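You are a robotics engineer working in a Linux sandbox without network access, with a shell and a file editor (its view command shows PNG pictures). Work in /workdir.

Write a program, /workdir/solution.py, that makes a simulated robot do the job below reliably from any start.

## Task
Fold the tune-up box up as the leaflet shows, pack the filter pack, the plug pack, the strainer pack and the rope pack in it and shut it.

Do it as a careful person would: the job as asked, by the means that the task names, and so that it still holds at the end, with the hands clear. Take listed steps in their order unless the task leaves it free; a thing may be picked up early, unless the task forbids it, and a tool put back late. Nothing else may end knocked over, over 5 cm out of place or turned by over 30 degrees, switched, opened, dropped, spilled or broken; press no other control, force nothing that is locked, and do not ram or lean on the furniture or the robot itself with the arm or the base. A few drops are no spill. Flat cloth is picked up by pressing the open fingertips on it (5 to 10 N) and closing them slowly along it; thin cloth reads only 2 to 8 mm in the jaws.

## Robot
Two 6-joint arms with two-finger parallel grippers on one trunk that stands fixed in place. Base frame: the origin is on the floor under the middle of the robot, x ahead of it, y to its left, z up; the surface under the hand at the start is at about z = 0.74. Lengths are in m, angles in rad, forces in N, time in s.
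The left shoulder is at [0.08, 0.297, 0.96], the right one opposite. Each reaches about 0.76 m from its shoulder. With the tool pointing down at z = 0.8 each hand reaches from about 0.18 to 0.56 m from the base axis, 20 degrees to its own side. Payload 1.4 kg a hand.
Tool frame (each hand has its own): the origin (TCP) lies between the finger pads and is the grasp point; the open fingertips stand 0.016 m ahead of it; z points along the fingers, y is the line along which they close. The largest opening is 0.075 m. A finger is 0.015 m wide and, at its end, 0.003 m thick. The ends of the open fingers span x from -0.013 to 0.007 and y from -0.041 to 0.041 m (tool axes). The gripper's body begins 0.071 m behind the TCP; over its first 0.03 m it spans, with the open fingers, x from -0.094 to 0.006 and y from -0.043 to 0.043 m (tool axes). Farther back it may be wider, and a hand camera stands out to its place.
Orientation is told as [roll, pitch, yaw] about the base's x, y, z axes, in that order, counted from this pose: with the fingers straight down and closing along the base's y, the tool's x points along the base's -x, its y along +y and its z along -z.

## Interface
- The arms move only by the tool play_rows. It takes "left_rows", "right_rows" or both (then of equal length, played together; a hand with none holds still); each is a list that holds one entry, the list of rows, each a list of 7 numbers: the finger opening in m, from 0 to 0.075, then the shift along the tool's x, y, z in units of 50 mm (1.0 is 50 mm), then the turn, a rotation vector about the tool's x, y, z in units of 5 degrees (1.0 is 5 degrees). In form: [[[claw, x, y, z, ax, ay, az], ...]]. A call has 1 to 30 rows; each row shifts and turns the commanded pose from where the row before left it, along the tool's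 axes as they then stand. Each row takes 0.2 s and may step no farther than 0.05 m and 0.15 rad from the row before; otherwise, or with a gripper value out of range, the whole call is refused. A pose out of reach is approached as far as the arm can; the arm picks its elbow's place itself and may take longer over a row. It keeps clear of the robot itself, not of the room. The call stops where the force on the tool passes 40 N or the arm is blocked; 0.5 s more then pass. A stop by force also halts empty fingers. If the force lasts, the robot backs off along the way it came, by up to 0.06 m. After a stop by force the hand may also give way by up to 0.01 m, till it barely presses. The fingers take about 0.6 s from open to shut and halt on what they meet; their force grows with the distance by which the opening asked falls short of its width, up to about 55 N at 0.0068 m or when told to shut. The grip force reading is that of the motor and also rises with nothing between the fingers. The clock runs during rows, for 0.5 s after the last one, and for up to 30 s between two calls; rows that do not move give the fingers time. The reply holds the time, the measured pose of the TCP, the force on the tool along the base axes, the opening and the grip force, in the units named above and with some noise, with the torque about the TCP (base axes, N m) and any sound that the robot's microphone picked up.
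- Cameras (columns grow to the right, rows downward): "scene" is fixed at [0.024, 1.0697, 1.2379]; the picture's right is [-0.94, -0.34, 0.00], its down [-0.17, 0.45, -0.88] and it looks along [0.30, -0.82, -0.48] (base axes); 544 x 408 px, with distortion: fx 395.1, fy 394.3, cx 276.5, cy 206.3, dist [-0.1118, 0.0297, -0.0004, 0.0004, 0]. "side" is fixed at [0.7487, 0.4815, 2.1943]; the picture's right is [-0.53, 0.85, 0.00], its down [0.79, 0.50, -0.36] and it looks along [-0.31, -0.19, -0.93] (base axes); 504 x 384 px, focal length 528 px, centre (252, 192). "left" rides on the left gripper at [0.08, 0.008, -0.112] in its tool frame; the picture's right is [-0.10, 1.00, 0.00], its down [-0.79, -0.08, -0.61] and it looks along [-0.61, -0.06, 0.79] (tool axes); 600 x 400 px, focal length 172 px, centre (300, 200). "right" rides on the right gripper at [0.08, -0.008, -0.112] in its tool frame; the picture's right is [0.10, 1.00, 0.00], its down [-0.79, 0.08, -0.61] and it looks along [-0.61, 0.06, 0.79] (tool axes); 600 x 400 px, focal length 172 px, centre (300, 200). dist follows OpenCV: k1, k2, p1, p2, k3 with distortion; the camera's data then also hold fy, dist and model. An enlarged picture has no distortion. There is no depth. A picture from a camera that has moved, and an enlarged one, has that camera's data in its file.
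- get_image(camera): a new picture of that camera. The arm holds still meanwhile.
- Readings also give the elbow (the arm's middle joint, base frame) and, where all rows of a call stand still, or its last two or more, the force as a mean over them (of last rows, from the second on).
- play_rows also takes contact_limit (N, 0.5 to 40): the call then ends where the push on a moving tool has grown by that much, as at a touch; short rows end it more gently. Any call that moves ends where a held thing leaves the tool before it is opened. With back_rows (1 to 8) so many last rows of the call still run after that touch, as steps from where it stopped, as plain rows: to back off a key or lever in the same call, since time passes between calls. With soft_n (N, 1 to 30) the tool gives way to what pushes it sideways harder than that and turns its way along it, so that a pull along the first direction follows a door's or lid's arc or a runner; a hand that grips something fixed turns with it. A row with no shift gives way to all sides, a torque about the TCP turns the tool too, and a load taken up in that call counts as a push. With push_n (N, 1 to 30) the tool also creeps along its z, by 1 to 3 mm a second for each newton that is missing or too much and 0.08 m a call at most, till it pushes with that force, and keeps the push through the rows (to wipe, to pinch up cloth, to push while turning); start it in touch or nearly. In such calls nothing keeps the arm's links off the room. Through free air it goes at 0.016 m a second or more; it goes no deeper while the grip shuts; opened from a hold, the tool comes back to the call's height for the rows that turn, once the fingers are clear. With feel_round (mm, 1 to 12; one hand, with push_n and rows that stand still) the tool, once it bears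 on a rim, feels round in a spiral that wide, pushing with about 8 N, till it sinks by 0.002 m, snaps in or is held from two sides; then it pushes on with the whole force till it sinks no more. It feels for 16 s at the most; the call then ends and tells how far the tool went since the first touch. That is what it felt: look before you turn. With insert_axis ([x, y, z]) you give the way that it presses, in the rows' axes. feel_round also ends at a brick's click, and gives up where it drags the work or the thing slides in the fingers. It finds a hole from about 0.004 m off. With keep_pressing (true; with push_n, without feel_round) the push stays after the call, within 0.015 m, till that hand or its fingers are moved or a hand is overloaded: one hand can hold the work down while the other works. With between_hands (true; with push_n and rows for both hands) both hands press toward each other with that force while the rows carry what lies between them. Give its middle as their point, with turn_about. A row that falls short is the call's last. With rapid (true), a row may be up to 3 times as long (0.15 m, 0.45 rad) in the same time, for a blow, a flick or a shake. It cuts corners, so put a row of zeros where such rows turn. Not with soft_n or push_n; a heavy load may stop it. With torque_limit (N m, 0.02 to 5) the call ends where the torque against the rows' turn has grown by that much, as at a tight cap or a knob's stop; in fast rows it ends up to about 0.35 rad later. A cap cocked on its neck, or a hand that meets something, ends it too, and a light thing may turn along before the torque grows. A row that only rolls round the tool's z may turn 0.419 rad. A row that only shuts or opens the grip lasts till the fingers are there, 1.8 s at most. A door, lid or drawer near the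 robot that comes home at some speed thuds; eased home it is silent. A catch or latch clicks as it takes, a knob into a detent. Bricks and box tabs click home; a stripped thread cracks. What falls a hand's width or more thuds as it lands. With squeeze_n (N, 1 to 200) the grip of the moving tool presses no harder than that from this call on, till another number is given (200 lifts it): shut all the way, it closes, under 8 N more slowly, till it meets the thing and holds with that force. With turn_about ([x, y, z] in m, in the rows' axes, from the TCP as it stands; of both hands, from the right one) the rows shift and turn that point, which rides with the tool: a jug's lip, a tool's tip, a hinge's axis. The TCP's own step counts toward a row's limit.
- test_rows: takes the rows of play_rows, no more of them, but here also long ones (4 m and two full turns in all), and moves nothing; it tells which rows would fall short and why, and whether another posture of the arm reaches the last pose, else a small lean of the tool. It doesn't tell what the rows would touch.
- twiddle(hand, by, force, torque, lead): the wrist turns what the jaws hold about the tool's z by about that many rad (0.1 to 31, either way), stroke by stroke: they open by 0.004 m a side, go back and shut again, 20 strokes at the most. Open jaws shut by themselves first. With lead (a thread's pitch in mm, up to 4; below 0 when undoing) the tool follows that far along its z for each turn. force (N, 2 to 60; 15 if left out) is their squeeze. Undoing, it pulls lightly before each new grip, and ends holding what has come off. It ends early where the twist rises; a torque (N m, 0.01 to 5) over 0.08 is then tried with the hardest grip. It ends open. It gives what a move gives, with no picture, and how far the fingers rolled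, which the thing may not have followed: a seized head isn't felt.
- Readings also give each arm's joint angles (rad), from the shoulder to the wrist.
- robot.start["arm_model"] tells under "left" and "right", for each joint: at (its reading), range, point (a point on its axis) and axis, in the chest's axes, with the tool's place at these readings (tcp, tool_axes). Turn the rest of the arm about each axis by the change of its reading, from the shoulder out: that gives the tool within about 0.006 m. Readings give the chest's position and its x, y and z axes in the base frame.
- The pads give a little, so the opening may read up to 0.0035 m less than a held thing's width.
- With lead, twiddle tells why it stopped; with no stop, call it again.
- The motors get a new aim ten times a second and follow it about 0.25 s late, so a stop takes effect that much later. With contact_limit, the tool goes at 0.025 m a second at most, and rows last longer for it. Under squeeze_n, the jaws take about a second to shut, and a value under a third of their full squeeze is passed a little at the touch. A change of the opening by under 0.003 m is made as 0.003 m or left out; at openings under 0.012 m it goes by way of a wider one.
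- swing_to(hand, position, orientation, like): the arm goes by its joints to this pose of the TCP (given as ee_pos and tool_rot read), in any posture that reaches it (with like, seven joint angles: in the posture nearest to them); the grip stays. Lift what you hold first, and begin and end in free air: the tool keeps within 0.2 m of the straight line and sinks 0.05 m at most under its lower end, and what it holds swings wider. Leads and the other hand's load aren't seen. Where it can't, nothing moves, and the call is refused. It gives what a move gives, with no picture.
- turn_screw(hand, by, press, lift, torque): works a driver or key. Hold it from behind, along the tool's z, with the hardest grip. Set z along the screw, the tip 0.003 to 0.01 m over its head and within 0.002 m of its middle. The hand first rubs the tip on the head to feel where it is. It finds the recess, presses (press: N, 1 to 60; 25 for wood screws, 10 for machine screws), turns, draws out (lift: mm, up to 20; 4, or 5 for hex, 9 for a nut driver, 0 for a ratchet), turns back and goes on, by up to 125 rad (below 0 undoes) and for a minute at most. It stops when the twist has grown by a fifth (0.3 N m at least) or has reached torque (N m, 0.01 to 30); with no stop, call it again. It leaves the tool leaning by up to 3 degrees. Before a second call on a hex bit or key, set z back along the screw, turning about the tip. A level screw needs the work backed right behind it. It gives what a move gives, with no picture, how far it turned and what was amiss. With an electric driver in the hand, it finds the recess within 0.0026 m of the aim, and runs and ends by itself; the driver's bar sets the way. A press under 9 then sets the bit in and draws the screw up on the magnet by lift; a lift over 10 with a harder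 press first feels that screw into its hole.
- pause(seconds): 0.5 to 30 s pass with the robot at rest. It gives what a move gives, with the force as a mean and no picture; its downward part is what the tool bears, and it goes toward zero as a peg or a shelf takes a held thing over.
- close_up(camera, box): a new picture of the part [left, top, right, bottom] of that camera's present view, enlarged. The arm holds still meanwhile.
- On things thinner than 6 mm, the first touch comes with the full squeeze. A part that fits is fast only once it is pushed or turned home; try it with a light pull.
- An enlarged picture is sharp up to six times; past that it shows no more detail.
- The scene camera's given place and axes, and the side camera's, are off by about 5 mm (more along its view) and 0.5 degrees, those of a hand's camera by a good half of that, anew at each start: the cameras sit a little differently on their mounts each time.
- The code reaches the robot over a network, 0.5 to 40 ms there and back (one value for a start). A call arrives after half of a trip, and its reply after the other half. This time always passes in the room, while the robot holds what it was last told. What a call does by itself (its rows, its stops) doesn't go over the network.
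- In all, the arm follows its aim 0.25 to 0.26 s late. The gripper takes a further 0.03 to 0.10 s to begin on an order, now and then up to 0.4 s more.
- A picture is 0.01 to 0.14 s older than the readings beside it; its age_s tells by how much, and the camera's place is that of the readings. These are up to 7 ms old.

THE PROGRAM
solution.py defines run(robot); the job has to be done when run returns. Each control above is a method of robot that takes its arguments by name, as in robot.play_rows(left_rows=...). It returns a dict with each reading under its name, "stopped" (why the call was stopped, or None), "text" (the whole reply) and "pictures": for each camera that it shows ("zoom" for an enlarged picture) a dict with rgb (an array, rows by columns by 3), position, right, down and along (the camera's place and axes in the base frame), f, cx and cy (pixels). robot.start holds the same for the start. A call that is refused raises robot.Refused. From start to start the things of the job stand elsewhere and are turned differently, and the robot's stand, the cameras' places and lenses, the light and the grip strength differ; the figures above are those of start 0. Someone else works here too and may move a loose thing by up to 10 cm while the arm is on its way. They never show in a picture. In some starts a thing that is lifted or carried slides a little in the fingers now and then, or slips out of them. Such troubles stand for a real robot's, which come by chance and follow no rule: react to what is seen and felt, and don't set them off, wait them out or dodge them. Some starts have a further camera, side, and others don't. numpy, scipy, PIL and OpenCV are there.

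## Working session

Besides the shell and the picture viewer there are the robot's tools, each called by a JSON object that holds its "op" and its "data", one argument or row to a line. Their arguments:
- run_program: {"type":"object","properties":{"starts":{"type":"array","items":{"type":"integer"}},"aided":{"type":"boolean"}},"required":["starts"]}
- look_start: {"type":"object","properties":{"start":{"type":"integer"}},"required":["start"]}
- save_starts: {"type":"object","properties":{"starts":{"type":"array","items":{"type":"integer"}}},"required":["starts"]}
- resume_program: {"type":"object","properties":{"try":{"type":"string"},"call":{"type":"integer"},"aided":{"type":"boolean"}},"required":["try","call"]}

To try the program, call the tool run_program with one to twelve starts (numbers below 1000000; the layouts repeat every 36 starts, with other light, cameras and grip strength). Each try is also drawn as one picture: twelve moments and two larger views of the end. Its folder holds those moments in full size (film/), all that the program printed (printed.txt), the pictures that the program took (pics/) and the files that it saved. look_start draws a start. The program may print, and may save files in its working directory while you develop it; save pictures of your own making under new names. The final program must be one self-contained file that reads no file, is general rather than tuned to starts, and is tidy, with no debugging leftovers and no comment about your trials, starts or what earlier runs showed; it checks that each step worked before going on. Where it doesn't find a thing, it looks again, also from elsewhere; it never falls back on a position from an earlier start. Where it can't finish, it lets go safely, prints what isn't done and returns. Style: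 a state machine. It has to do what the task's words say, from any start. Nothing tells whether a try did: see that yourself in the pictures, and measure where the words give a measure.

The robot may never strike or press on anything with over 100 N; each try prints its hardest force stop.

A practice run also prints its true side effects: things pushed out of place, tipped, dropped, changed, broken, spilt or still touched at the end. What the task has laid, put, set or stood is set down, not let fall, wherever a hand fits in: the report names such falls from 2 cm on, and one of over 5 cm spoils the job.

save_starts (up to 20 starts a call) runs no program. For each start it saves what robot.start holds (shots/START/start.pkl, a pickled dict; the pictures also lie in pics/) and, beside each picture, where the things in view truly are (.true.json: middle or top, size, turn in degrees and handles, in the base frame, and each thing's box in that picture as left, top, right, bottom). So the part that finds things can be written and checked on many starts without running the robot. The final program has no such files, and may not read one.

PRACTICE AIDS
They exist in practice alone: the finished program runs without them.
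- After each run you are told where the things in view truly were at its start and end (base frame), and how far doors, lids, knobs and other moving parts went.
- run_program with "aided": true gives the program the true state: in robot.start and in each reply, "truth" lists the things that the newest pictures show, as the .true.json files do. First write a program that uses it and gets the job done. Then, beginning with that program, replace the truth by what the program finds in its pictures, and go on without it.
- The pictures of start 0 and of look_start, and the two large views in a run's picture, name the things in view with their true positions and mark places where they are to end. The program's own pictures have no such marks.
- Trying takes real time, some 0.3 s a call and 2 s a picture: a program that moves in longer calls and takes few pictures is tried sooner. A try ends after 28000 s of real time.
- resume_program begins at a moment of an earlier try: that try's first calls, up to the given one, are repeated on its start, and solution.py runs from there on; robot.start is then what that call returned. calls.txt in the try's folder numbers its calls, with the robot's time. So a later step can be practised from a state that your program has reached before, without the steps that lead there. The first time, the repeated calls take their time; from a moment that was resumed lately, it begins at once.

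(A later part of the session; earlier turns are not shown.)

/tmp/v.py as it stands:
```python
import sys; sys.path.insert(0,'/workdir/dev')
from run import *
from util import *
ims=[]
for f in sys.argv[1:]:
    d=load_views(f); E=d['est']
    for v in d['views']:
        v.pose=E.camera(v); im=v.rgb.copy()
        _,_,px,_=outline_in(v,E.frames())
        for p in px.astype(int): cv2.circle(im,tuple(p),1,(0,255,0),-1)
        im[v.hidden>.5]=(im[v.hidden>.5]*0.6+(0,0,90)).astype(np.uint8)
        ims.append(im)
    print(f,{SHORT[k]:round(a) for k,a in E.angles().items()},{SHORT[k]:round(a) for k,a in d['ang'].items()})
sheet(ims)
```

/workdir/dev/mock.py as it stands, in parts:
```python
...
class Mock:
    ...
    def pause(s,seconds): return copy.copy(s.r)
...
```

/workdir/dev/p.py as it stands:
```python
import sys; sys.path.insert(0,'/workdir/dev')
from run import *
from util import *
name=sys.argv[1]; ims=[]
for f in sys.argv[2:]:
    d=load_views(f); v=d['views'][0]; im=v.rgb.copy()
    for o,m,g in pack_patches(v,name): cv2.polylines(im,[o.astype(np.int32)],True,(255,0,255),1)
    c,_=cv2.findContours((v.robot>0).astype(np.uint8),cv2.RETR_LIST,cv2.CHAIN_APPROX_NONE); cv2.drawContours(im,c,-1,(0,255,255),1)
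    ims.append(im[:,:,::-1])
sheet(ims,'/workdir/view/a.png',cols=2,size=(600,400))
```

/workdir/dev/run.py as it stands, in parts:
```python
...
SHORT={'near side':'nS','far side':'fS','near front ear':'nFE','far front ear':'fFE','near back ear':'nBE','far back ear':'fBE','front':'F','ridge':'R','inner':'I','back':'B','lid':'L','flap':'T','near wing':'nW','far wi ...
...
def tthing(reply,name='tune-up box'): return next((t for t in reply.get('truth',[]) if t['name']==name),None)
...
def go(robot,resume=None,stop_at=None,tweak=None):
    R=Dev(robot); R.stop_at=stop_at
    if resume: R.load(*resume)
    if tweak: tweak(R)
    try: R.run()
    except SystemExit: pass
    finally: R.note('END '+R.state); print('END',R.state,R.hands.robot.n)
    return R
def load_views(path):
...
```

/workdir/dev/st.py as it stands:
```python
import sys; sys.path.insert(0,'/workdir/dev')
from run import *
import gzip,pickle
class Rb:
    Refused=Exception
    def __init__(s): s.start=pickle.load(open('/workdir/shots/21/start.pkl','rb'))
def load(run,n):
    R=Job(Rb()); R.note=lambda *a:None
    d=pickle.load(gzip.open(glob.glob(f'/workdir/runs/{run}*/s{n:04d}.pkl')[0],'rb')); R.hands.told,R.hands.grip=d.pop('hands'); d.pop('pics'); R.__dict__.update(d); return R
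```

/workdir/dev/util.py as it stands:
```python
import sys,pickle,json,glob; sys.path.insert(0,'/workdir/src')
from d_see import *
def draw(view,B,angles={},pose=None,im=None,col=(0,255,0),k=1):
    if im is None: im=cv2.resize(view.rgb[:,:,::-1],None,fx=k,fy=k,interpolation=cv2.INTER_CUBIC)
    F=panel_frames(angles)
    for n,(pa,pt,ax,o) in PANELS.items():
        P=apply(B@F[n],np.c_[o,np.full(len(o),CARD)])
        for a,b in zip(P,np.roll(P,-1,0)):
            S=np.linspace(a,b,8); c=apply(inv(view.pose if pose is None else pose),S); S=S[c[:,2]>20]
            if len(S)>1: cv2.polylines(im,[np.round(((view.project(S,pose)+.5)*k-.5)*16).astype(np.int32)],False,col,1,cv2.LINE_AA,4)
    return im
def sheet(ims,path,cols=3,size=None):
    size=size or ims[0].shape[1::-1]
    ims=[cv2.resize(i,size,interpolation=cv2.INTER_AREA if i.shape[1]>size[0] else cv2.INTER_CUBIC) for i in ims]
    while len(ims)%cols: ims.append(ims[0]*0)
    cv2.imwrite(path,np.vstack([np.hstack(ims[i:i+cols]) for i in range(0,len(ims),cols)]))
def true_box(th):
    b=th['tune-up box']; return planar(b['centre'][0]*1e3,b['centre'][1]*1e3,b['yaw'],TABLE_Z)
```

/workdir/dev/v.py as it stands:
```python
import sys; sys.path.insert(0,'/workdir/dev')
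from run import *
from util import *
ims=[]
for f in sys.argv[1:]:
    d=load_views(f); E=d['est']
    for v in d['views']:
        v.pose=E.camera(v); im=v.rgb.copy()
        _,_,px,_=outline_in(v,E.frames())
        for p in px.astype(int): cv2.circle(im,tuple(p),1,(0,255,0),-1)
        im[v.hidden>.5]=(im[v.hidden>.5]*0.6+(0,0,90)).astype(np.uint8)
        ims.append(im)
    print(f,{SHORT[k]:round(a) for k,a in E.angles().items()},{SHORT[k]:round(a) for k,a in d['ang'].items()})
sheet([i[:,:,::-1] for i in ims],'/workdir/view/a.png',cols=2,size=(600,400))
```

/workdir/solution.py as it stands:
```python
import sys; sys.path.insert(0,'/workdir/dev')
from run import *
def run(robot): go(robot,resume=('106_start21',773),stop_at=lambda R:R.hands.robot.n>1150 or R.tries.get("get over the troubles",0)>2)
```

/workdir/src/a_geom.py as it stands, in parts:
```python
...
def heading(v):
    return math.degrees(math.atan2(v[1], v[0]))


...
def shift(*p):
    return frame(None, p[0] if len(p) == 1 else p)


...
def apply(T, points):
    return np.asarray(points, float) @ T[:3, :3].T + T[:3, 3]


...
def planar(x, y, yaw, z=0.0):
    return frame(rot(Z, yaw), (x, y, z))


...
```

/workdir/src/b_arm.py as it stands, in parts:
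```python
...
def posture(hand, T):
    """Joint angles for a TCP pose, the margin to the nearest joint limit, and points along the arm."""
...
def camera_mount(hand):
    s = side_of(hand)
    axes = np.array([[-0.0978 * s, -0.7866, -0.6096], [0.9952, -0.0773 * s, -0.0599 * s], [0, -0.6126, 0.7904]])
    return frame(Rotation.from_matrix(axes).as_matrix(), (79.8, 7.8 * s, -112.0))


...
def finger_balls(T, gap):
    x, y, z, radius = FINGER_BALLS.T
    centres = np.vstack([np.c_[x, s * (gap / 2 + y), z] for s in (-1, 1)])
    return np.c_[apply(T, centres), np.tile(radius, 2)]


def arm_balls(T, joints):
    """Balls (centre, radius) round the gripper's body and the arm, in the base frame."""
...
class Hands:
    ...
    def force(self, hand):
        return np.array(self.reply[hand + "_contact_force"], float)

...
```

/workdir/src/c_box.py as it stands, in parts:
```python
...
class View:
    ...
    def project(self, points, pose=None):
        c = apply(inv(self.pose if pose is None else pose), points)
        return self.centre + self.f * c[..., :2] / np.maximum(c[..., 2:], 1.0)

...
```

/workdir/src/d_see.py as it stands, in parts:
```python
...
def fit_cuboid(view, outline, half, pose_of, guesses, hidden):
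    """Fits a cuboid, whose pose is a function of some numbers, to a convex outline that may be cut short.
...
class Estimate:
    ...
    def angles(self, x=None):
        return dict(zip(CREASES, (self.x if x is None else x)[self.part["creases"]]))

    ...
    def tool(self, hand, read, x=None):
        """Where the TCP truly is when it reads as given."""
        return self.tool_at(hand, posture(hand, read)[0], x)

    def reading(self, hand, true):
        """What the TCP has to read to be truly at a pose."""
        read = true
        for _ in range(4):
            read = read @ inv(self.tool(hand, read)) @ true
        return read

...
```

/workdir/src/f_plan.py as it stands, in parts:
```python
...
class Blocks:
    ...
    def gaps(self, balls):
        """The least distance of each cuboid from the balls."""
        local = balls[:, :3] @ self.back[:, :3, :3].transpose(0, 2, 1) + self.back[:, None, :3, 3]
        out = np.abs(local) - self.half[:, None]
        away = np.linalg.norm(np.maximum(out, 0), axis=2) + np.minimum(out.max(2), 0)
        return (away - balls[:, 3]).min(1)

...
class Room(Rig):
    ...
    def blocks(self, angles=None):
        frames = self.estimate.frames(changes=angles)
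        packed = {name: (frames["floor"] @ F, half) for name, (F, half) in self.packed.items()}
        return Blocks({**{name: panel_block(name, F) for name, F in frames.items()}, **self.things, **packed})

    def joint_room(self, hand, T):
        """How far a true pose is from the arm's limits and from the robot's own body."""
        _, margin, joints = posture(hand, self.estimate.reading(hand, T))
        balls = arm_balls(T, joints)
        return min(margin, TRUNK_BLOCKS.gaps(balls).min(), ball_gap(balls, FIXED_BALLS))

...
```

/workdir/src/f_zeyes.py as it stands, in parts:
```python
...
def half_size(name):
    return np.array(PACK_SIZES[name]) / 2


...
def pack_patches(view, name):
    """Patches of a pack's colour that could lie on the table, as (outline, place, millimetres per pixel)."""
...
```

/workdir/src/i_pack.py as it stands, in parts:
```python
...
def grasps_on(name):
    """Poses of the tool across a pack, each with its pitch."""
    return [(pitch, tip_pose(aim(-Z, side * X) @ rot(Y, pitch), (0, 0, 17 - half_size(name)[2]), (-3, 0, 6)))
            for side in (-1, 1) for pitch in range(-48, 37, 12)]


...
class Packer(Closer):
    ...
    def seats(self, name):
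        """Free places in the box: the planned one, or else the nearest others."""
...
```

```bash
cd /workdir; cat > /tmp/t2.py <<'EOF'
import sys; sys.path.insert(0,'/workdir/dev')
from st import *
R=load('107',891)
for n,(F,h) in R.packed.items(): print(n,F[:3,3],heading(F[:,0]))
print(R.estimate.x[R.estimate.part['place']],{SHORT[k]:round(a) for k,a in R.estimate.angles().items()})
name='rope'; B=R.estimate.box(); blocks=R.blocks()
for g in R.seats(name)[:6]:
    print('seat',(inv(B)@g)[:2,3],heading((inv(B)@g)[:,0]))
    for pitch,grasp in grasps_on(name):
        if abs(pitch)>24: continue
        out=[]
        for T in (g@grasp,shift(0,0,68)@g@grasp):
            body,f=arm_balls(T,posture('right',T)[2]),finger_balls(T,56)
            gb,gf=blocks.gaps(body),blocks.gaps(f); gf[[blocks.names.index('floor'),blocks.names.index('rope')]]=99
            out.append(f"j{R.joint_room('right',T):.0f} b:{blocks.names[gb.argmin()]} {gb.min():.0f} f:{blocks.names[gf.argmin()]} {gf.min():.0f}")
        if R.joint_room('right',g@grasp)>0: print('  ',pitch,*out,sep=' | ')
EOF
OMP_NUM_THREADS=1 python3 /tmp/t2.py | head -40
```

```text
filter [ 29.  -26.3  14.5] 0.43843607815432223
plug [-57.7 -18.5  14. ] -89.70637812571836
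strainer [ 6.  59.5 15.5] -1.075983201152198
[458.3 -30.4  19.2] {'F': 89, 'R': 79, 'I': 99, 'B': 34, 'L': 0, 'T': 58, 'nS': 90, 'nFE': 90, 'nBE': 88, 'nW': 87, 'fS': 88, 'fFE': 90, 'fBE': 84, 'fW': 91}
```

```bash
cd /workdir; awk -F'[][]' '($2>=786 && $2<=792)||($2>=825 && $2<=846)||($2>=861 && $2<=877)' runs/107_start21/log.txt | cut -c1-120 | grep -v '!!'; ls runs/107_start21/p*.pkl | sed 's/.*\///' | tr '\n' ' '
```

```text
[788] 1269s down filter -2.7 | r 25,-26,17 F=-2,-1,0 g=50.8/10N
[791] 1272s sight r filter 494,-48,20 m0.6 p1.00 g1.2
[791] 1272s    p154 filter off by -6,-1 -0
[791] 1272s == pack
[791] 1272s best take the plug pack: 16.8
[825] 1320s down plug 2.3 | r -58,-25,14 F=2,1,3 g=24.5/14N
[828] 1322s sight r plug 414,-69,100 m6.6 p0.83 g1.2
[829] 1322s sight r plug 409,-70,110 m1.2 p1.00 g0.7
[829] 1322s sight r plug 456,-46,79 m46.5 p1.00 g0.7
[829] 1322s    p167 plug off by -11,-1 -0
[829] 1322s == pack
[829] 1322s best take the strainer pack: 11.1
[831] 1326s sight r strainer 667,-363,-173 m0.9 p0.89 g1.2
[831] 1326s    p168 strainer off by -12,-7 0
[831] 1326s RECOVER the strainer pack is not where it was
[838] 1334s fit s+l+r 130 0.96 d=0,1,0
[838] 1334s    v171 at 458,-32,19  ERR -8,-3,-1
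[839] 1334s sight s strainer 671,-355,123 m1.2 p0.00 g2.9
[840] 1334s sight s strainer 685,-362,6 m1.0 p0.11 g0.4
[840] 1334s sight s rope 600,-251,123 m2.9 p0.00 g2.7
[841] 1334s sight s rope 619,-238,39 m0.8 p0.39 g0.4
[841] 1334s == pack
[841] 1334s best take the strainer pack: -89.0
[841] 1334s best take the strainer pack: 15.0
[843] 1340s sight r strainer 685,-365,5 m0.7 p1.00 g1.0
[843] 1340s    p175 strainer off by -12,-8 -1
[846] 1346s took strainer | r 106,-389,8 F=3,-2,2 g=29.0/13N
[861] 1369s == pack
[861] 1369s best set the strainer pack down: 3.2
[864] 1378s fit r 0 0.93 d=0,2,0
[864] 1378s    v179 at 458,-30,19  ERR -8,-1,-1
[865] 1378s held strainer 2,1,-5 0,-3,0 0.4 0.50
[872] 1386s down strainer -4.1 | r -27,51,11 F=0,0,2 g=29.0/12N
[875] 1388s sight r strainer 441,27,19 m2.4 p0.75 g1.1
[876] 1388s sight r strainer 444,28,18 m3.0 p0.86 g0.7
[876] 1388s    p182 strainer off by 15,17 -2
[876] 1388s == pack
[876] 1388s best take the rope pack: -88.4
[876] 1388s best take the rope pack: 15.6
p151.pkl p154.pkl p155.pkl p159.pkl p160.pkl p161.pkl p162.pkl p163.pkl p166.pkl p167.pkl p168.pkl p172.pkl p173.pkl p174.pkl p175.pkl p177.pkl p178.pkl p181.pkl p182.pkl p183.pkl p185.pkl p186.pkl p188.pkl p189.pkl p191.pkl p192.pkl p194.pkl p195.pkl p197.pkl p198.pkl p200.pkl p201.pkl p203.pkl p204.pkl p206.pkl p207.pkl p209.pkl p210.pkl p212.pkl 
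```

```bash
cd /workdir; python3 dev/p.py strainer runs/107_start21/p18[12].pkl; cp view/a.png view/b.png; python3 dev/p.py plug runs/107_start21/p16[67].pkl; python3 -c "
import cv2,numpy as np; cv2.imwrite('view/a.png',np.vstack([cv2.imread('view/b.png'),cv2.imread('view/a.png')]))"
```

```text
(no output)
```

View /workdir/view/a.png

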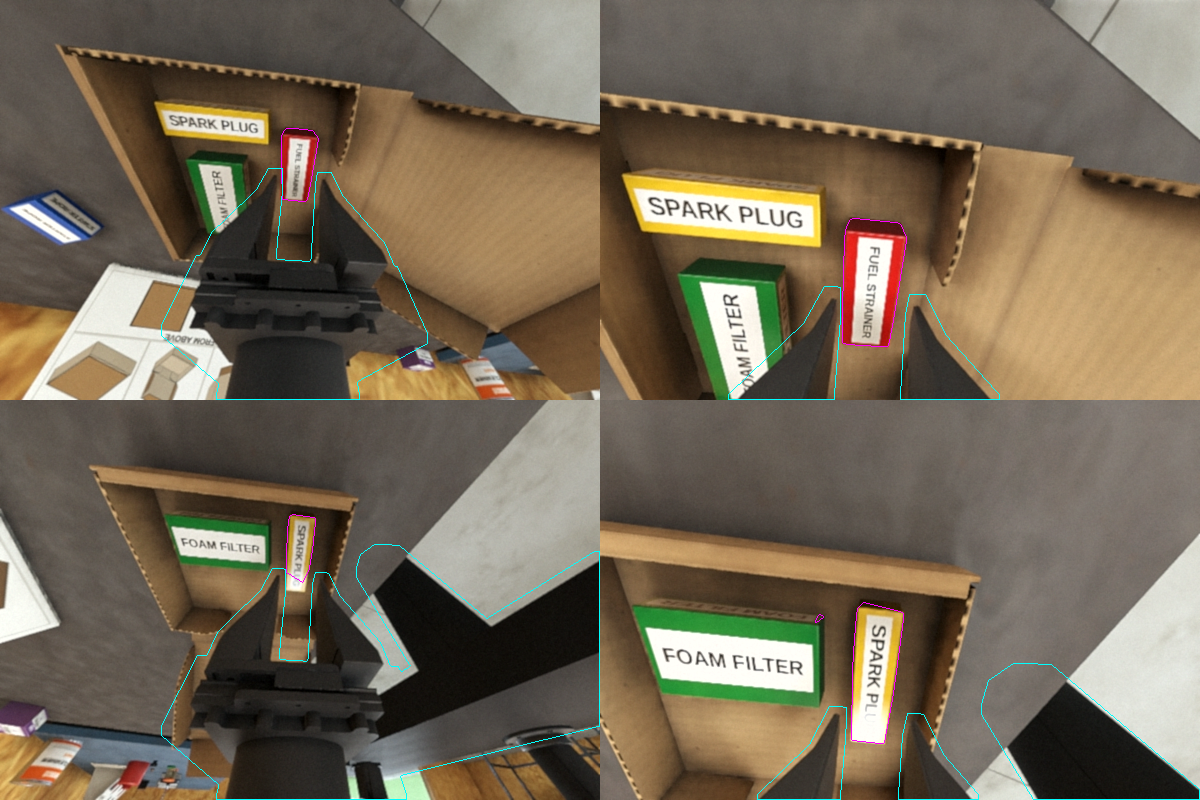

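```bash
cd /workdir; cat > /tmp/t3.py <<'EOF'
import sys; sys.path.insert(0,'/workdir/dev')
from run import *
d=load_views('runs/107_start21/p182.pkl'); v=d['views'][0]; name='strainer'
t=tthing({'truth':v.truth},name+' pack'); print(t['centre'],t['yaw'],t.get('size'))
o,m,g=pack_patches(v,name)[0]; half=half_size(name); print(m,v.pose[:3,3])
for hid in (v.robot,v.robot*0):
  for lv in (0,-10,10):
    pose,mis,pl=fit_cuboid(v,o,half,lambda p:planar(*p,TABLE_Z+half[2]+1.5+lv),[np.array([*m[:2],y]) for y in (0,60,120)],hid); print(lv,pose[:3,3],heading(pose[:,0]),mis,pl)
B=d['est'].box(); print(v.project(apply(B,[(-96.5,-83,53),(-96.5,83,53),(-96.5,83,3)])))
EOF
OMP_NUM_THREADS=1 python3 /tmp/t3.py
```

```text
[0.429, 0.011, 0.757] 20.0 [0.07, 0.03, 0.028]
[440.4  25.5 754. ] [360.3 -14.1 928.6]
0 [444.3  27.8 755.5] 18.117703347953107 2.996511598041039 0.8611111111111112
-10 [446.8  29.  745.5] -162.82848908807279 5.475834336913918 0.8611111111111112
10 [441.2  26.2 765.5] 19.24091444477579 0.7644567348296261 0.8611111111111112
0 [444.3  27.8 755.5] -161.8824292238776 2.7806491076344395 1.0
-10 [446.8  29.  745.5] 17.171559116910526 5.081357456026839 1.0
10 [441.2  26.2 765.5] 18.989399075072136 0.7081608394961437 1.0
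[[-177.5   -5.7]
 [ 367.6   77.6]
 [ 339.    83.2]]
```

```bash
cd /workdir; cat >> /tmp/t3.py <<'EOF'
E=d['est']; read=v.given@inv(camera_mount('right')); q,m,_=posture('right',read); print(q,m,read[:3,3],E.tool('right',read)[:3,3])
print('arm',E.x[E.part['right','arm']]); print('slack',E.x[E.part['right','slack']],'mount',E.x[E.part['right','mount']])
print(v.f,v.centre,v.size)
d=load_views('runs/107_start21/p181.pkl'); v=d['views'][0]; read=v.given@inv(camera_mount('right')); q,m,_=posture('right',read); print(q,m,read[:3,3],E.tool('right',read)[:3,3])
d=load_views('runs/107_start21/v179.pkl'); v=d['views'][0]; read=v.given@inv(camera_mount('right')); q,m,_=posture('right',read); print(q,m,read[:3,3],E.tool('right',read)[:3,3])
EOF
OMP_NUM_THREADS=1 python3 /tmp/t3.py | tail -7; grep -E "^(86[4-9]|87[0-7]) " runs/107_start21/calls.txt; awk -F'[][]' '($2>=866 && $2<=875)' runs/107_start21/log.txt | cut -c1-200; python3 dev/v.py runs/107_start21/p181.pkl runs/107_start21/v179.pkl > /dev/null
```

```text
 [ 339.    83.2]]
[39.5 72.2 25.  75.8 87.8 15.6] 2.4735033425894244 [441.2  38.1 826.1] [432.3  22.8 823.7]
arm [-0.6  0.7 -0.3  4.5  0.9  3.7  4.4 -0.2 -1.4 -0.2 -0.1 -0.   0.1 -0.1 -0.1 -0.2 -0.1  0.4  0.1 -0.1  1.   0.1  1.   0.2 -1.1  0.9  0.4]
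slack [ 0.2 -0.   0.2 -0.  -0.1 -0. ] mount [ 0.6 -0.6  5.3 -0.1  0.1 -0.1]
[293.6 293.6] [275.6 341.4] (600, 400)
[39.6 72.  25.3 76.4 87.8 15.6] 2.597074643699443 [438.7  36.4 827. ] [429.8  21.2 824.8]
[39.8 61.2 44.4 68.7 89.2 15.5] 18.31298640852259 [423.7  21.4 836.3] [415.    6.5 834.5]
864 1377.6 s get_image
865 1377.8 s get_image
866 1378.8 s play_rows
867 1379.7 s play_rows
868 1380.8 s play_rows
869 1381.8 s play_rows
870 1382.7 s play_rows
871 1383.6 s play_rows
872 1386.1 s play_rows
873 1387.0 s play_rows
874 1388.2 s play_rows
875 1388.2 s get_image
876 1388.3 s close_up
877 1392.8 s play_rows
[872] 1386s    !! stopped in row 3 (right hand): the force changed by as much as was asked; the  | r -27,51,11 F=0,0,2 g=29.0/12N
[872] 1386s down strainer -4.1 | r -27,51,11 F=0,0,2 g=29.0/12N
[875] 1388s sight r strainer 441,27,19 m2.4 p0.75 g1.1
```

View /workdir/view/a.png

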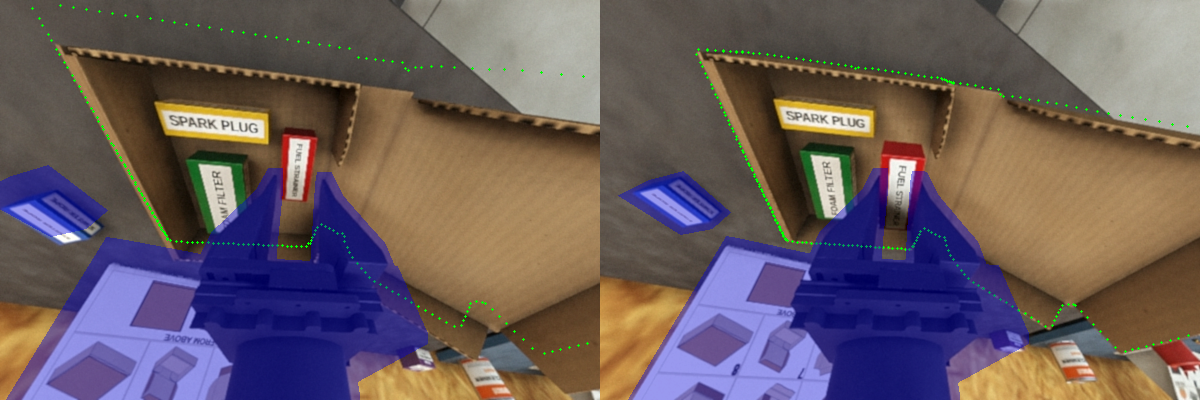

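```bash
cd /workdir; cat > /tmp/t2.py <<'EOF'
import sys; sys.path.insert(0,'/workdir/dev')
from st import *
R=load('107',876); T=R.hands.told['right']; print('told',T[:3,3],posture('right',T)[:2],R.estimate.tool('right',T)[:3,3])
E=R.estimate; W=E.tool('right',T); W[:3,3]+=apply(E.box(),(-27,51,13))-apply(W,(1,0,TIP))
for h in np.linspace(75,0,12)[:5]:
    G=shift(0,0,h)@W; r=E.reading('right',G); print(round(h),G[:3,3],r[:3,3],posture('right',r)[:2],E.tool('right',r)[:3,3])
EOF
OMP_NUM_THREADS=1 python3 /tmp/t2.py; ls runs/107_start21/pics | grep -E '^(9[0-9][0-9])' | sed -n 1,200p | tr '\n' ' ' | cut -c1-900
```

```text
told [438.7  36.8 826.7] (array([39.6, 72.4, 24.5, 76.7, 87.7, 15.5]), 2.2795803012851366) [429.8  21.6 824.5]
75 [416.8   8.7 844. ] [425.6  23.4 846. ] (array([39.4, 61.2, 42.2, 70.3, 87.7, 15.3]), 15.857330060872187) [416.8   8.7 844. ]
68 [416.8   8.7 837.2] [425.6  23.5 839.2] (array([39.4, 61.2, 43.7, 68.7, 87.7, 15.3]), 17.53730598332271) [416.8   8.7 837.2]
61 [416.8   8.7 830.4] [425.6  23.5 832.3] (array([39.4, 61.3, 45.1, 67.3, 87.7, 15.3]), 19.127072857074154) [416.8   8.7 830.4]
55 [416.8   8.7 823.6] [425.6  23.5 825.5] (array([39.4, 61.5, 46.3, 65.9, 87.7, 15.3]), 20.626067294968152) [416.8   8.7 823.6]
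48 [416.8   8.7 816.7] [425.7  23.5 818.7] (array([39.4, 61.7, 47.4, 64.6, 87.7, 15.3]), 22.03370024008848) [416.8   8.7 816.7]
900_left.json 900_left.png 901_right.json 901_right.png 902_scene.json 902_scene.png 903_zoom.json 903_zoom.png 904_zoom.json 904_zoom.png 906_right.json 906_right.png 912_right.json 912_right.png 917_right.json 917_right.png 919_right.json 919_right.png 927_right.json 927_right.png 928_right.json 928_right.png 938_right.json 938_right.png 939_zoom.json 939_zoom.png 941_right.json 941_right.png 950_right.json 950_right.png 955_right.json 955_right.png 957_right.json 957_right.png 964_right.json 964_right.png 969_right.json 969_right.png 971_right.json 971_right.png 978_right.json 978_right.png 983_right.json 983_right.png 985_right.json 985_right.png 992_right.json 992_right.png 997_right.json 997_right.png 999_right.json 999_right.png 
```

```bash
cd /workdir; python3 - <<'EOF'
import json,glob,os
fs=sorted(glob.glob('runs/107_start21/pics/*.json'),key=lambda f:int(os.path.basename(f).split('_')[0]))
for f in fs[:34]:
    j=json.load(open(f)); print(os.path.basename(f),[round(x*1e3,1) for x in j['position']],[round(x,2) for x in j['along']],j.get('age_s'))
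print(j)
EOF
```

```text
836_zoom.json [0.6, 721.5, 1159.3] [0.53, -0.76, -0.38] 0.035
839_right.json [319.5, -379.6, 913.9] [0.16, -0.77, -0.61] 0.027
846_right.json [404.8, -90.7, 924.9] [0.72, 0.39, -0.58] 0.032
847_right.json [404.8, -90.7, 924.9] [0.72, 0.39, -0.58] 0.05
854_right.json [406.6, -87.0, 938.1] [0.7, 0.38, -0.6] 0.032
856_right.json [397.7, -401.5, 933.4] [0.17, -0.63, -0.76] 0.041
867_zoom.json [0.6, 721.5, 1159.3] [0.53, -0.76, -0.38] 0.037
868_left.json [165.6, 401.3, 1037.9] [0.66, -0.03, -0.75] 0.047
869_right.json [176.5, -408.4, 1036.2] [0.66, 0.1, -0.74] 0.029
870_scene.json [0.6, 721.5, 1159.3] [0.53, -0.76, -0.38] 0.021
871_zoom.json [0.6, 721.5, 1159.3] [0.53, -0.76, -0.38] 0.028
872_scene.json [0.6, 721.5, 1159.3] [0.53, -0.76, -0.38] 0.022
873_zoom.json [0.6, 721.5, 1159.3] [0.53, -0.76, -0.38] 0.045
875_right.json [374.4, -314.2, 928.3] [0.67, 0.1, -0.73] 0.041
883_right.json [454.7, -130.9, 949.0] [-0.26, 0.59, -0.77] 0.024
884_right.json [454.7, -130.9, 948.5] [-0.26, 0.59, -0.77] 0.041
891_right.json [454.4, -131.9, 954.2] [-0.26, 0.57, -0.78] 0.052
892_zoom.json [454.3, -131.7, 954.0] [-0.26, 0.57, -0.78] 0.029
894_right.json [505.9, -382.5, 892.8] [0.89, 0.21, -0.4] 0.029
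899_zoom.json [0.6, 721.5, 1159.3] [0.53, -0.76, -0.38] 0.026
900_left.json [165.3, 401.3, 1037.9] [0.66, -0.03, -0.75] 0.036
901_right.json [177.5, -407.6, 1035.7] [0.67, 0.09, -0.74] 0.028
902_scene.json [0.6, 721.5, 1159.3] [0.53, -0.76, -0.38] 0.04
903_zoom.json [0.6, 721.5, 1159.3] [0.53, -0.76, -0.38] 0.05
904_zoom.json [0.6, 721.5, 1159.3] [0.53, -0.76, -0.38] 0.034
906_right.json [548.3, -393.1, 867.7] [0.95, 0.23, -0.2] 0.052
912_right.json [302.8, -348.2, 875.3] [0.15, -0.96, -0.25] 0.032
917_right.json [304.0, -345.6, 885.5] [0.14, -0.96, -0.23] 0.033
919_right.json [297.1, -403.5, 931.2] [0.17, -0.65, -0.74] 0.022
927_right.json [346.8, -26.6, 940.1] [0.58, 0.36, -0.73] 0.02
928_right.json [346.7, -26.6, 940.1] [0.58, 0.36, -0.73] 0.024
938_right.json [362.4, -14.1, 930.0] [0.58, 0.38, -0.72] 0.045
939_zoom.json [364.0, -13.1, 928.1] [0.58, 0.38, -0.71] 0.042
941_right.json [540.1, -326.5, 897.6] [0.63, 0.63, -0.46] 0.05
{'position': [0.5401, -0.3265, 0.8976], 'right': [-0.7397, 0.6642, -0.1079], 'down': [0.2366, 0.4068, 0.8824], 'along': [0.63, 0.6272, -0.458], 'f': 171.8, 'cx': 300.0, 'cy': 200.0, 'age_s': 0.05}
```

```bash
cd /workdir; cat > solution.py <<'EOF'
import sys; sys.path.insert(0,'/workdir/dev')
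from run import *
def tw(R):
    mv=R.hands.move
    def show(tag):
        r=R.hands.reply; print(tag,R.hands.robot.n,'told',R.hands.told['right'][:3,3],'at',R.hands.pose('right')[:3,3],'q',np.degrees(r['right_joint angles'] if 'right_joint angles' in r else r['right_joint_angles'])[[0,1,3,4,5,6]],'F',R.hands.force('right'))
    def m(*a,**k):
        r=mv(*a,**k)
        if R.hands.robot.n>870: show('mv')
        if R.hands.robot.n==874:
            print(R.hands.reply['text'][:300])
            for i in range(3): R.hands.pause(0.5); show('pause')
        return r
    R.hands.move=m
def run(robot): go(robot,resume=('107_start21',861),tweak=tw,stop_at=lambda R:R.hands.robot.n>865)
EOF
```

```text
(no output)
```

{"op": "resume_program", "data": {
  "try": "107_start21",
  "call": 861,
  "aided": true
}}

```text
start 21: the program ran to its end; ended at 1381 s after 13 calls; force stops 8, the hardest at 40 N; side effects: kit plug was dropped, not set down; plug pack was let fall 17 cm into its place; picture: runs/108_start21/film.png
truly, at the start (base frame, m): tune-up box middle [0.462, 0.039, 0.741], turned -1.0 degrees; filter pack middle [0.372, -0.276, 0.753], turned 173.0 degrees; tune-up box inside top [0.462, 0.041, 0.743], turned -1.0 degrees; plug pack middle [0.489, -0.223, 0.752], turned 16.0 degrees; strainer pack middle [0.621, -0.353, 0.754], turned 8.0 degrees; rope pack middle [0.631, -0.236, 0.752], turned -141.0 degrees; tune-up box left side middle [0.339, 0.042, 0.741], turned to 0.0 degrees (shut 90.0, open 0.0); tune-up box left front ear middle [0.337, -0.071, 0.741], turned to -0.0 degrees (shut 90.0, open 0.0); tune-up box left back ear middle [0.341, 0.154, 0.741], turned to 0.0 degrees (shut 90.0, open 0.0); tune-up box front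 wall middle [0.46, -0.074, 0.741], turned to -0.0 degrees (shut 90.0, open 0.0); tune-up box back wall middle [0.464, 0.153, 0.741], turned to -0.0 degrees (shut 90.0, open 0.0); tune-up box wall top middle [0.459, -0.104, 0.741], turned to -0.0 degrees (shut 90.0, open 0.0); tune-up box left lid wing middle [0.354, 0.266, 0.741], turned to 0.0 degrees (shut 90.0, open 0.0); tune-up box inner wall middle [0.459, -0.133, 0.741], turned to -0.0 degrees (shut 90.0, open 0.0); tune-up box lid middle [0.466, 0.261, 0.741], turned to 0.0 degrees (shut 90.0, open 0.0); tune-up box right side middle [0.585, 0.037, 0.741], turned to 0.0 degrees (shut 90.0, open 0.0)
truly, at the end (base frame, m): tune-up box middle [0.461, -0.027, 0.741], turned 20.0 degrees; filter pack middle [0.482, -0.04, 0.756], turned -162.0 degrees; tune-up box inside top [0.46, -0.026, 0.743], turned 20.0 degrees; plug pack middle [0.518, -0.25, 0.752], turned 101.0 degrees; strainer pack middle [0.621, -0.353, 0.754], turned 8.0 degrees; rope pack middle [0.631, -0.236, 0.752], turned -141.0 degrees; tune-up box lid flap middle [0.368, 0.222, 0.884], turned to 57.8 degrees (shut 90.0, open 0.0); tune-up box wall top middle [0.49, -0.106, 0.795], turned to 81.6 degrees (shut 90.0, open 0.0); tune-up box front wall middle [0.491, -0.109, 0.768], turned to 89.5 degrees (shut 90.0, open 0.0); tune-up box inner wall middle [0.488, -0.102, 0.769], turned to 97.6 degrees (shut 90.0, open 0.0); tune-up box left lid wing middle [0.308, 0.118, 0.836], turned to 89.5 degrees (shut 90.0, open 0.0); tune-up box lid middle [0.392, 0.159, 0.817], turned to -1.1 degrees (shut 90.0, open 0.0); tune-up box left side middle [0.37, -0.061, 0.768], turned to 90.3 degrees (shut 90.0, open 0.0); tune-up box right lid wing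 middle [0.48, 0.182, 0.836], turned to 92.3 degrees (shut 90.0, open 0.0); tune-up box left back ear middle [0.368, 0.029, 0.768], turned to 86.2 degrees (shut 90.0, open 0.0); tune-up box back wall middle [0.423, 0.074, 0.757], turned to 34.7 degrees (shut 90.0, open 0.0)
truly, parts that move: tune-up box left side turns from 90 (shut) to 0 (open) degrees: 0 at the start, 0 to 90.3 on the way, 90.3 at the end; tune-up box left front ear turns from 90 (shut) to 0 (open) degrees: -0 at the start, -0 to 89.6 on the way, 89.6 at the end; tune-up box left back ear turns from 90 (shut) to 0 (open) degrees: 0 at the start, 0 to 86.2 on the way, 86.2 at the end; tune-up box front wall turns from 90 (shut) to 0 (open) degrees: -0 at the start, -0 to 89.5 on the way, 89.5 at the end; tune-up box back wall turns from 90 (shut) to 0 (open) degrees: -0 at the start, -0 to 34.7 on the way, 34.7 at the end; tune-up box wall top turns from 90 (shut) to 0 (open) degrees: -0 at the start, -0 to 81.6 on the way, 81.6 at the end; tune-up box left lid wing turns from 90 (shut) to 0 (open) degrees: 0 at the start, 0 to 89.6 on the way, 89.5 at the end; tune-up box inner wall turns from 90 (shut) to 0 (open) degrees: -0 at the start, -0 to 97.6 on the way, 97.6 at the end
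pack: the strainer pack is not in the fingers
mv 873 told [ 380.1 -330.4  910.1] at [ 378.7 -331.4  910.8] q [-12.9  12.8 106.2  56.4  88.8  57.5] F [-1.1  0.2 -0.7]
END pack 874
```

```bash
cd /workdir; tail -5 runs/108*/log.txt | cut -c1-150
```

```text
[871] 1374s sight s rope 620,-238,40 m0.7 p0.50 g0.4
[871] 1374s    p183 rope off by -11,-2 1
[874] 1381s sight r strainer 608,-358,7 m1.2 p1.00 g2.3
[874] 1381s    p185 strainer off by -13,-5 -1
[874] 1381s END pack
```

```bash
cd /workdir; ls; wc -l src/*.py dev/*.py; cat solution.py
```

```text
dev
pics
runs
shots
solution.py
src
start0
view
   115 src/a_geom.py
   237 src/b_arm.py
    90 src/c_box.py
   432 src/d_see.py
   112 src/e_rig.py
   183 src/f_plan.py
   272 src/f_zeyes.py
   586 src/g_fold.py
   128 src/h_shut.py
   172 src/i_pack.py
   237 src/j_job.py
    16 dev/bends.py
    29 dev/calfit.py
    18 dev/calfit2.py
    27 dev/calfit3.py
    26 dev/chain.py
    31 dev/clear_fit.py
    20 dev/clear_fit2.py
    16 dev/clear_fit3.py
     7 dev/ed.py
   146 dev/exp.py
    28 dev/feas.py
    22 dev/feas2.py
    21 dev/feas3.py
    46 dev/feas4.py
    55 dev/fit0.py
   299 dev/g_fold_v2.py
    17 dev/geo.py
    10 dev/kin_test.py
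    22 dev/layouts.py
    36 dev/mock.py
    11 dev/mont.py
   206 dev/old_g_fold.py
    18 dev/overlay.py
    10 dev/p.py
    60 dev/plan_all.py
    22 dev/prise_test.py
    14 dev/rect.py
    13 dev/rect2.py
    12 dev/rect3.py
   105 dev/run.py
     8 dev/show.py
     9 dev/st.py
    24 dev/start_test.py
    19 dev/stiff.py
    10 dev/summ.py
    12 dev/t1.py
    12 dev/tops.py
    29 dev/track_test.py
    18 dev/util.py
    14 dev/v.py
  4082 total
import sys; sys.path.insert(0,'/workdir/dev')
from run import *
def tw(R):
    mv=R.hands.move
    def show(tag):
        r=R.hands.reply; print(tag,R.hands.robot.n,'told',R.hands.told['right'][:3,3],'at',R.hands.pose('right')[:3,3],'q',np.degrees(r['right_joint angles'] if 'right_joint angles' in r else r['right_joint_angles'])[[0,1,3,4,5,6]],'F',R.hands.force('right'))
    def m(*a,**k):
        r=mv(*a,**k)
        if R.hands.robot.n>870: show('mv')
        if R.hands.robot.n==874:
            print(R.hands.reply['text'][:300])
            for i in range(3): R.hands.pause(0.5); show('pause')
        return r
    R.hands.move=m
def run(robot): go(robot,resume=('107_start21',861),tweak=tw,stop_at=lambda R:R.hands.robot.n>865)
```

```bash
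cd /workdir; cat src/i_pack.py
```

```text
from h_shut import *


# ---------------------------------------------------------------- packing

SEATS = {"filter": (25, -34, 0), "plug": (-57, -22, 90), "strainer": (-40, 51, 0), "rope": (40, 38, 0)}
PACK_SQUEEZE = 12.0
CARRY_HEIGHT = 68.0
WORK_AREAS = ((530, -290), (610, -170))        # far and right bounds of the room that the folding takes


def pack_balls(name, pose):
    """Balls that fill a pack."""
    half = half_size(name)
    radius = half.min()
    along, across = (np.linspace(radius - h, h - radius, math.ceil(h / radius)) for h in half[:2])
    return np.array([(*apply(pose, (a, b, 0)), radius + 1) for a in along for b in across])


def grasps_on(name):
    """Poses of the tool across a pack, each with its pitch."""
    return [(pitch, tip_pose(aim(-Z, side * X) @ rot(Y, pitch), (0, 0, 17 - half_size(name)[2]), (-3, 0, 6)))
            for side in (-1, 1) for pitch in range(-48, 37, 12)]


def is_clear_of_walls(name, pose, margin):
    """Whether a pack, at a pose in the box, leaves room for the lid's wings and flap."""
    u, v, _ = apply(pose, CORNERS * half_size(name)).T
    return np.abs(u).max() <= 88 - margin and v.min() >= -75 + margin and v.max() <= 82 - margin


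class Packer(Closer):
    def is_seated(self, name):
        return name in self.packed and is_clear_of_walls(name, self.packed[name][0], 0)

    def is_free(self, name, pose, margin, blocks):
        """Whether a pack could lie there, over the table and clear of everything else."""
        balls = pack_balls(name, pose)
        gaps = [gap for n, gap in zip(blocks.names, blocks.gaps(balls)) if n != name]
        return min(map(self.inland, balls)) > 30 and min(gaps, default=99) > margin

    def seats(self, name):
        """Free places in the box: the planned one, or else the nearest others."""
        planned, box = SEATS[name], self.estimate.box()
        others = Blocks({n: block for n, block in self.blocks().blocks.items() if n in PACK_SIZES or n == "lid"})
        places = sorted(itertools.product(range(-70, 71, 7), range(-56, 64, 7), (0, 90)), key=lambda p: math.dist(p, planned))
        poses = (planar(*place, CARD + half_size(name)[2]) for place in (planned, *places))
        free = (box @ pose for pose in poses if is_clear_of_walls(name, pose, 6) and self.is_free(name, box @ pose, 6, others))
        return [pose @ planar(0, 0, turn) for pose in itertools.islice(free, 8) for turn in (0, 180)]

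    def parking_places(self, name):
        """Free places to the right of the work, the farthest first."""
        blocks = self.blocks()
        poses = (planar(x, y, yaw, TABLE_Z + half_size(name)[2]) for y in range(-480, -219, 25) for x in range(250, 611, 20)
                 for yaw in (0, 180, 90, 270))
        return [pose for pose in poses if not self.is_in_the_way(name, pose) and self.is_free(name, pose, 38, blocks)]

    @staticmethod
    def is_in_the_way(name, pose):
        x, y, _ = apply(pose, CORNERS * half_size(name)).T
        return any(x.min() < far and y.max() > right for far, right in WORK_AREAS)

    def plan_setting_down(self, hand, name, grasp, goals, blocks):
        """The first goal that the hand reaches with ease, else the easiest, as (ease, goal)."""
        rated = []
        for rank, goal in enumerate(goals):
            poses = [goal @ grasp, shift(0, 0, CARRY_HEIGHT) @ goal @ grasp]
            ease = self.ease(hand, poses, PACK_SIZES[name][1] + 6, [name, "table", "floor"], blocks, 5)
            rated.append((ease - 4 * (rank // 2) / len(goals), goal))
            if ease >= 5:
                break
        return max(rated, key=lambda option: option[0], default=(-99.0, None))

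    def plan_packing(self):
        """Makes sure that the right hand reaches all the seats, and that the lid can then be shut."""
        for name in PACK_SIZES:
            goals, blocks = self.seats(name)[:2], self.blocks()
            self.best([self.plan_setting_down("right", name, grasp, goals, blocks) for pitch, grasp in grasps_on(name)
                       if abs(pitch) <= 24], f"pack the {name} pack")
        self.plan_shutting()

    def plan_taking(self, name, goals):
        """Picks a hand, a grasp and an opening that also serve for one of the goals."""
        pose, half = self.pose_of(name), half_size(name)
        blocks, rated = self.blocks(), []
        for hand, (pitch, grasp) in itertools.product(HANDS, grasps_on(name)):
            poses = [pose @ grasp, shift(0, 0, CARRY_HEIGHT) @ pose @ grasp]
            for spare in (26, 14):
                gap = min(OPEN, 2 * half[1] + spare)
                ease = self.ease(hand, poses, gap, [name, "floor"], blocks, 4)
                if ease >= 0:
                    ease += self.plan_setting_down(hand, name, grasp, goals, blocks)[0]
                    rated.append((ease + 0.3 * spare - 0.05 * abs(pitch) - 4 * (hand == "left"), (hand, grasp, gap)))
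                    break
        return self.best(rated, f"take the {name} pack")

    def take(self, name, hand, grasp, gap):
        self.park(other(hand))
        self.travel(hand, shift(0, 0, 58) @ self.pose_of(name) @ grasp, grip=gap)
        self.see_pack(hand, name, self.pose_of(name))
        T = self.pose_of(name) @ grasp
        self.home_in(hand, shift(0, 0, 32) @ T, within=2)
        if self.go(hand, T, settle=1, contact_limit=15):
            raise Trouble(f"the fingers met something beside the {name} pack")
        self.hands.set_grip(hand, 0, squeeze_n=PACK_SQUEEZE)
        self.note("#took " + name, hand)
        self.held = hand, name, inv(self.pose_of(name)) @ self.where(hand)
        self.forget(name)
        self.check_hold()
        self.rise(hand, CARRY_HEIGHT)
        self.check_hold()

    def holds_pack(self):
        return self.held is not None and abs(self.hands.gap(self.held[0]) - PACK_SIZES[self.held[1]][1]) < 7

    def check_hold(self):
        if not self.holds_pack():
            raise Trouble(f"the {self.held[1]} pack is not in the fingers")

    def set_down(self, goals, in_box):
        """Carries the held pack to one of the goals, lowers it until it bears, and lets go."""
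        hand, name, grasp = self.held
        goal = self.best([self.plan_setting_down(hand, name, grasp, goals, self.blocks())], f"set the {name} pack down")
        box = self.estimate.box()
        self.travel(hand, shift(0, 0, CARRY_HEIGHT) @ goal @ grasp, load=pack_balls(name, inv(grasp)), speed=120)
        self.check_hold()
        if in_box:
            self.look(hand)
            goal = self.estimate.box() @ inv(box) @ goal
        grasp = self.see_held(hand, name, grasp)
        for height, within in ((58, 2), (32, 1.5)) if in_box else ((32, 4),):
            self.home_in(hand, shift(0, 0, height) @ goal @ grasp, within=within)
            self.check_hold()
        stopped = self.go(hand, shift(0, 0, -12) @ goal @ grasp, settle=1, contact_limit=10)
        height = (self.where(hand) @ inv(grasp))[2, 3] - goal[2, 3]
        self.note(f"#down {name} {height:.1f}", hand)
        if height > 10 or (height < -9 and not stopped):
            raise Trouble(f"the {name} pack did not come to rest where it should")
        self.go(hand, shift(0, 0, 2) @ self.where(hand), grip=PACK_SIZES[name][1] + 7, settle=1, squeeze_n=200)
        self.held = None
        self.put(name, goal)
        self.rise(hand, 75)
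        self.spot_packs(hand, [name])

    def plan_fetching(self, name):
        """Picks a hand, a pose of its closed fingertips on a pack, and a pull toward its shoulder."""
        pose, blocks, rated = self.pose_of(name), self.blocks(), []
        top = apply(pose, half_size(name) * Z)
        for hand in HANDS:
            outward = heading(top - arm_base(hand))
            pulls = [(length * (rot(Z, outward + aside) @ -X), length * cosd(aside))
                     for aside in range(-60, 61, 20) for length in (70, 110, 150)]
            pulls = [(pull, gain) for pull, gain in pulls
                     if all(self.is_free(name, shift(s * pull) @ pose, 5 + 20 * s, blocks) for s in (0.25, 0.5, 0.75, 1))]
            for tilt, camera in itertools.product((15, 30, 40, 50, 58, 65), (-100, -75, -50, 0, 50, 75, 100)):
                T = tip_pose(leaning(tilt, outward + 180, outward + 180 + camera), top, TIP_POINT)
                ease = self.ease(hand, [T, shift(0, 0, 40) @ T], 0, [name], blocks, 12)
                for pull, gain in pulls if ease >= 0 else ():
                    along = self.ease(hand, [shift(s * pull) @ T for s in (0.5, 1)], 0, [name], blocks)
                    rated.append((min(ease, along) + 0.1 * gain - 0.1 * tilt - 15 * (hand == "left"), (hand, T, pull)))
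        return self.best(rated, f"reach the {name} pack")

    def fetch(self, name, hand, T, pull):
        """Slides a pack that can't be gripped where it lies."""
        pose = self.pose_of(name)
        self.park(other(hand))
        self.travel(hand, shift(0, 0, 40) @ T, grip=0)
        self.see_pack(hand, name, pose)
        self.stroke(hand, shift(self.pose_of(name)[:3, 3] - pose[:3, 3]) @ T, pull, 6)
        self.put(name, shift(pull) @ self.pose_of(name))
        if self.spot_packs(hand, [name]):
            self.find_packs([name])
```

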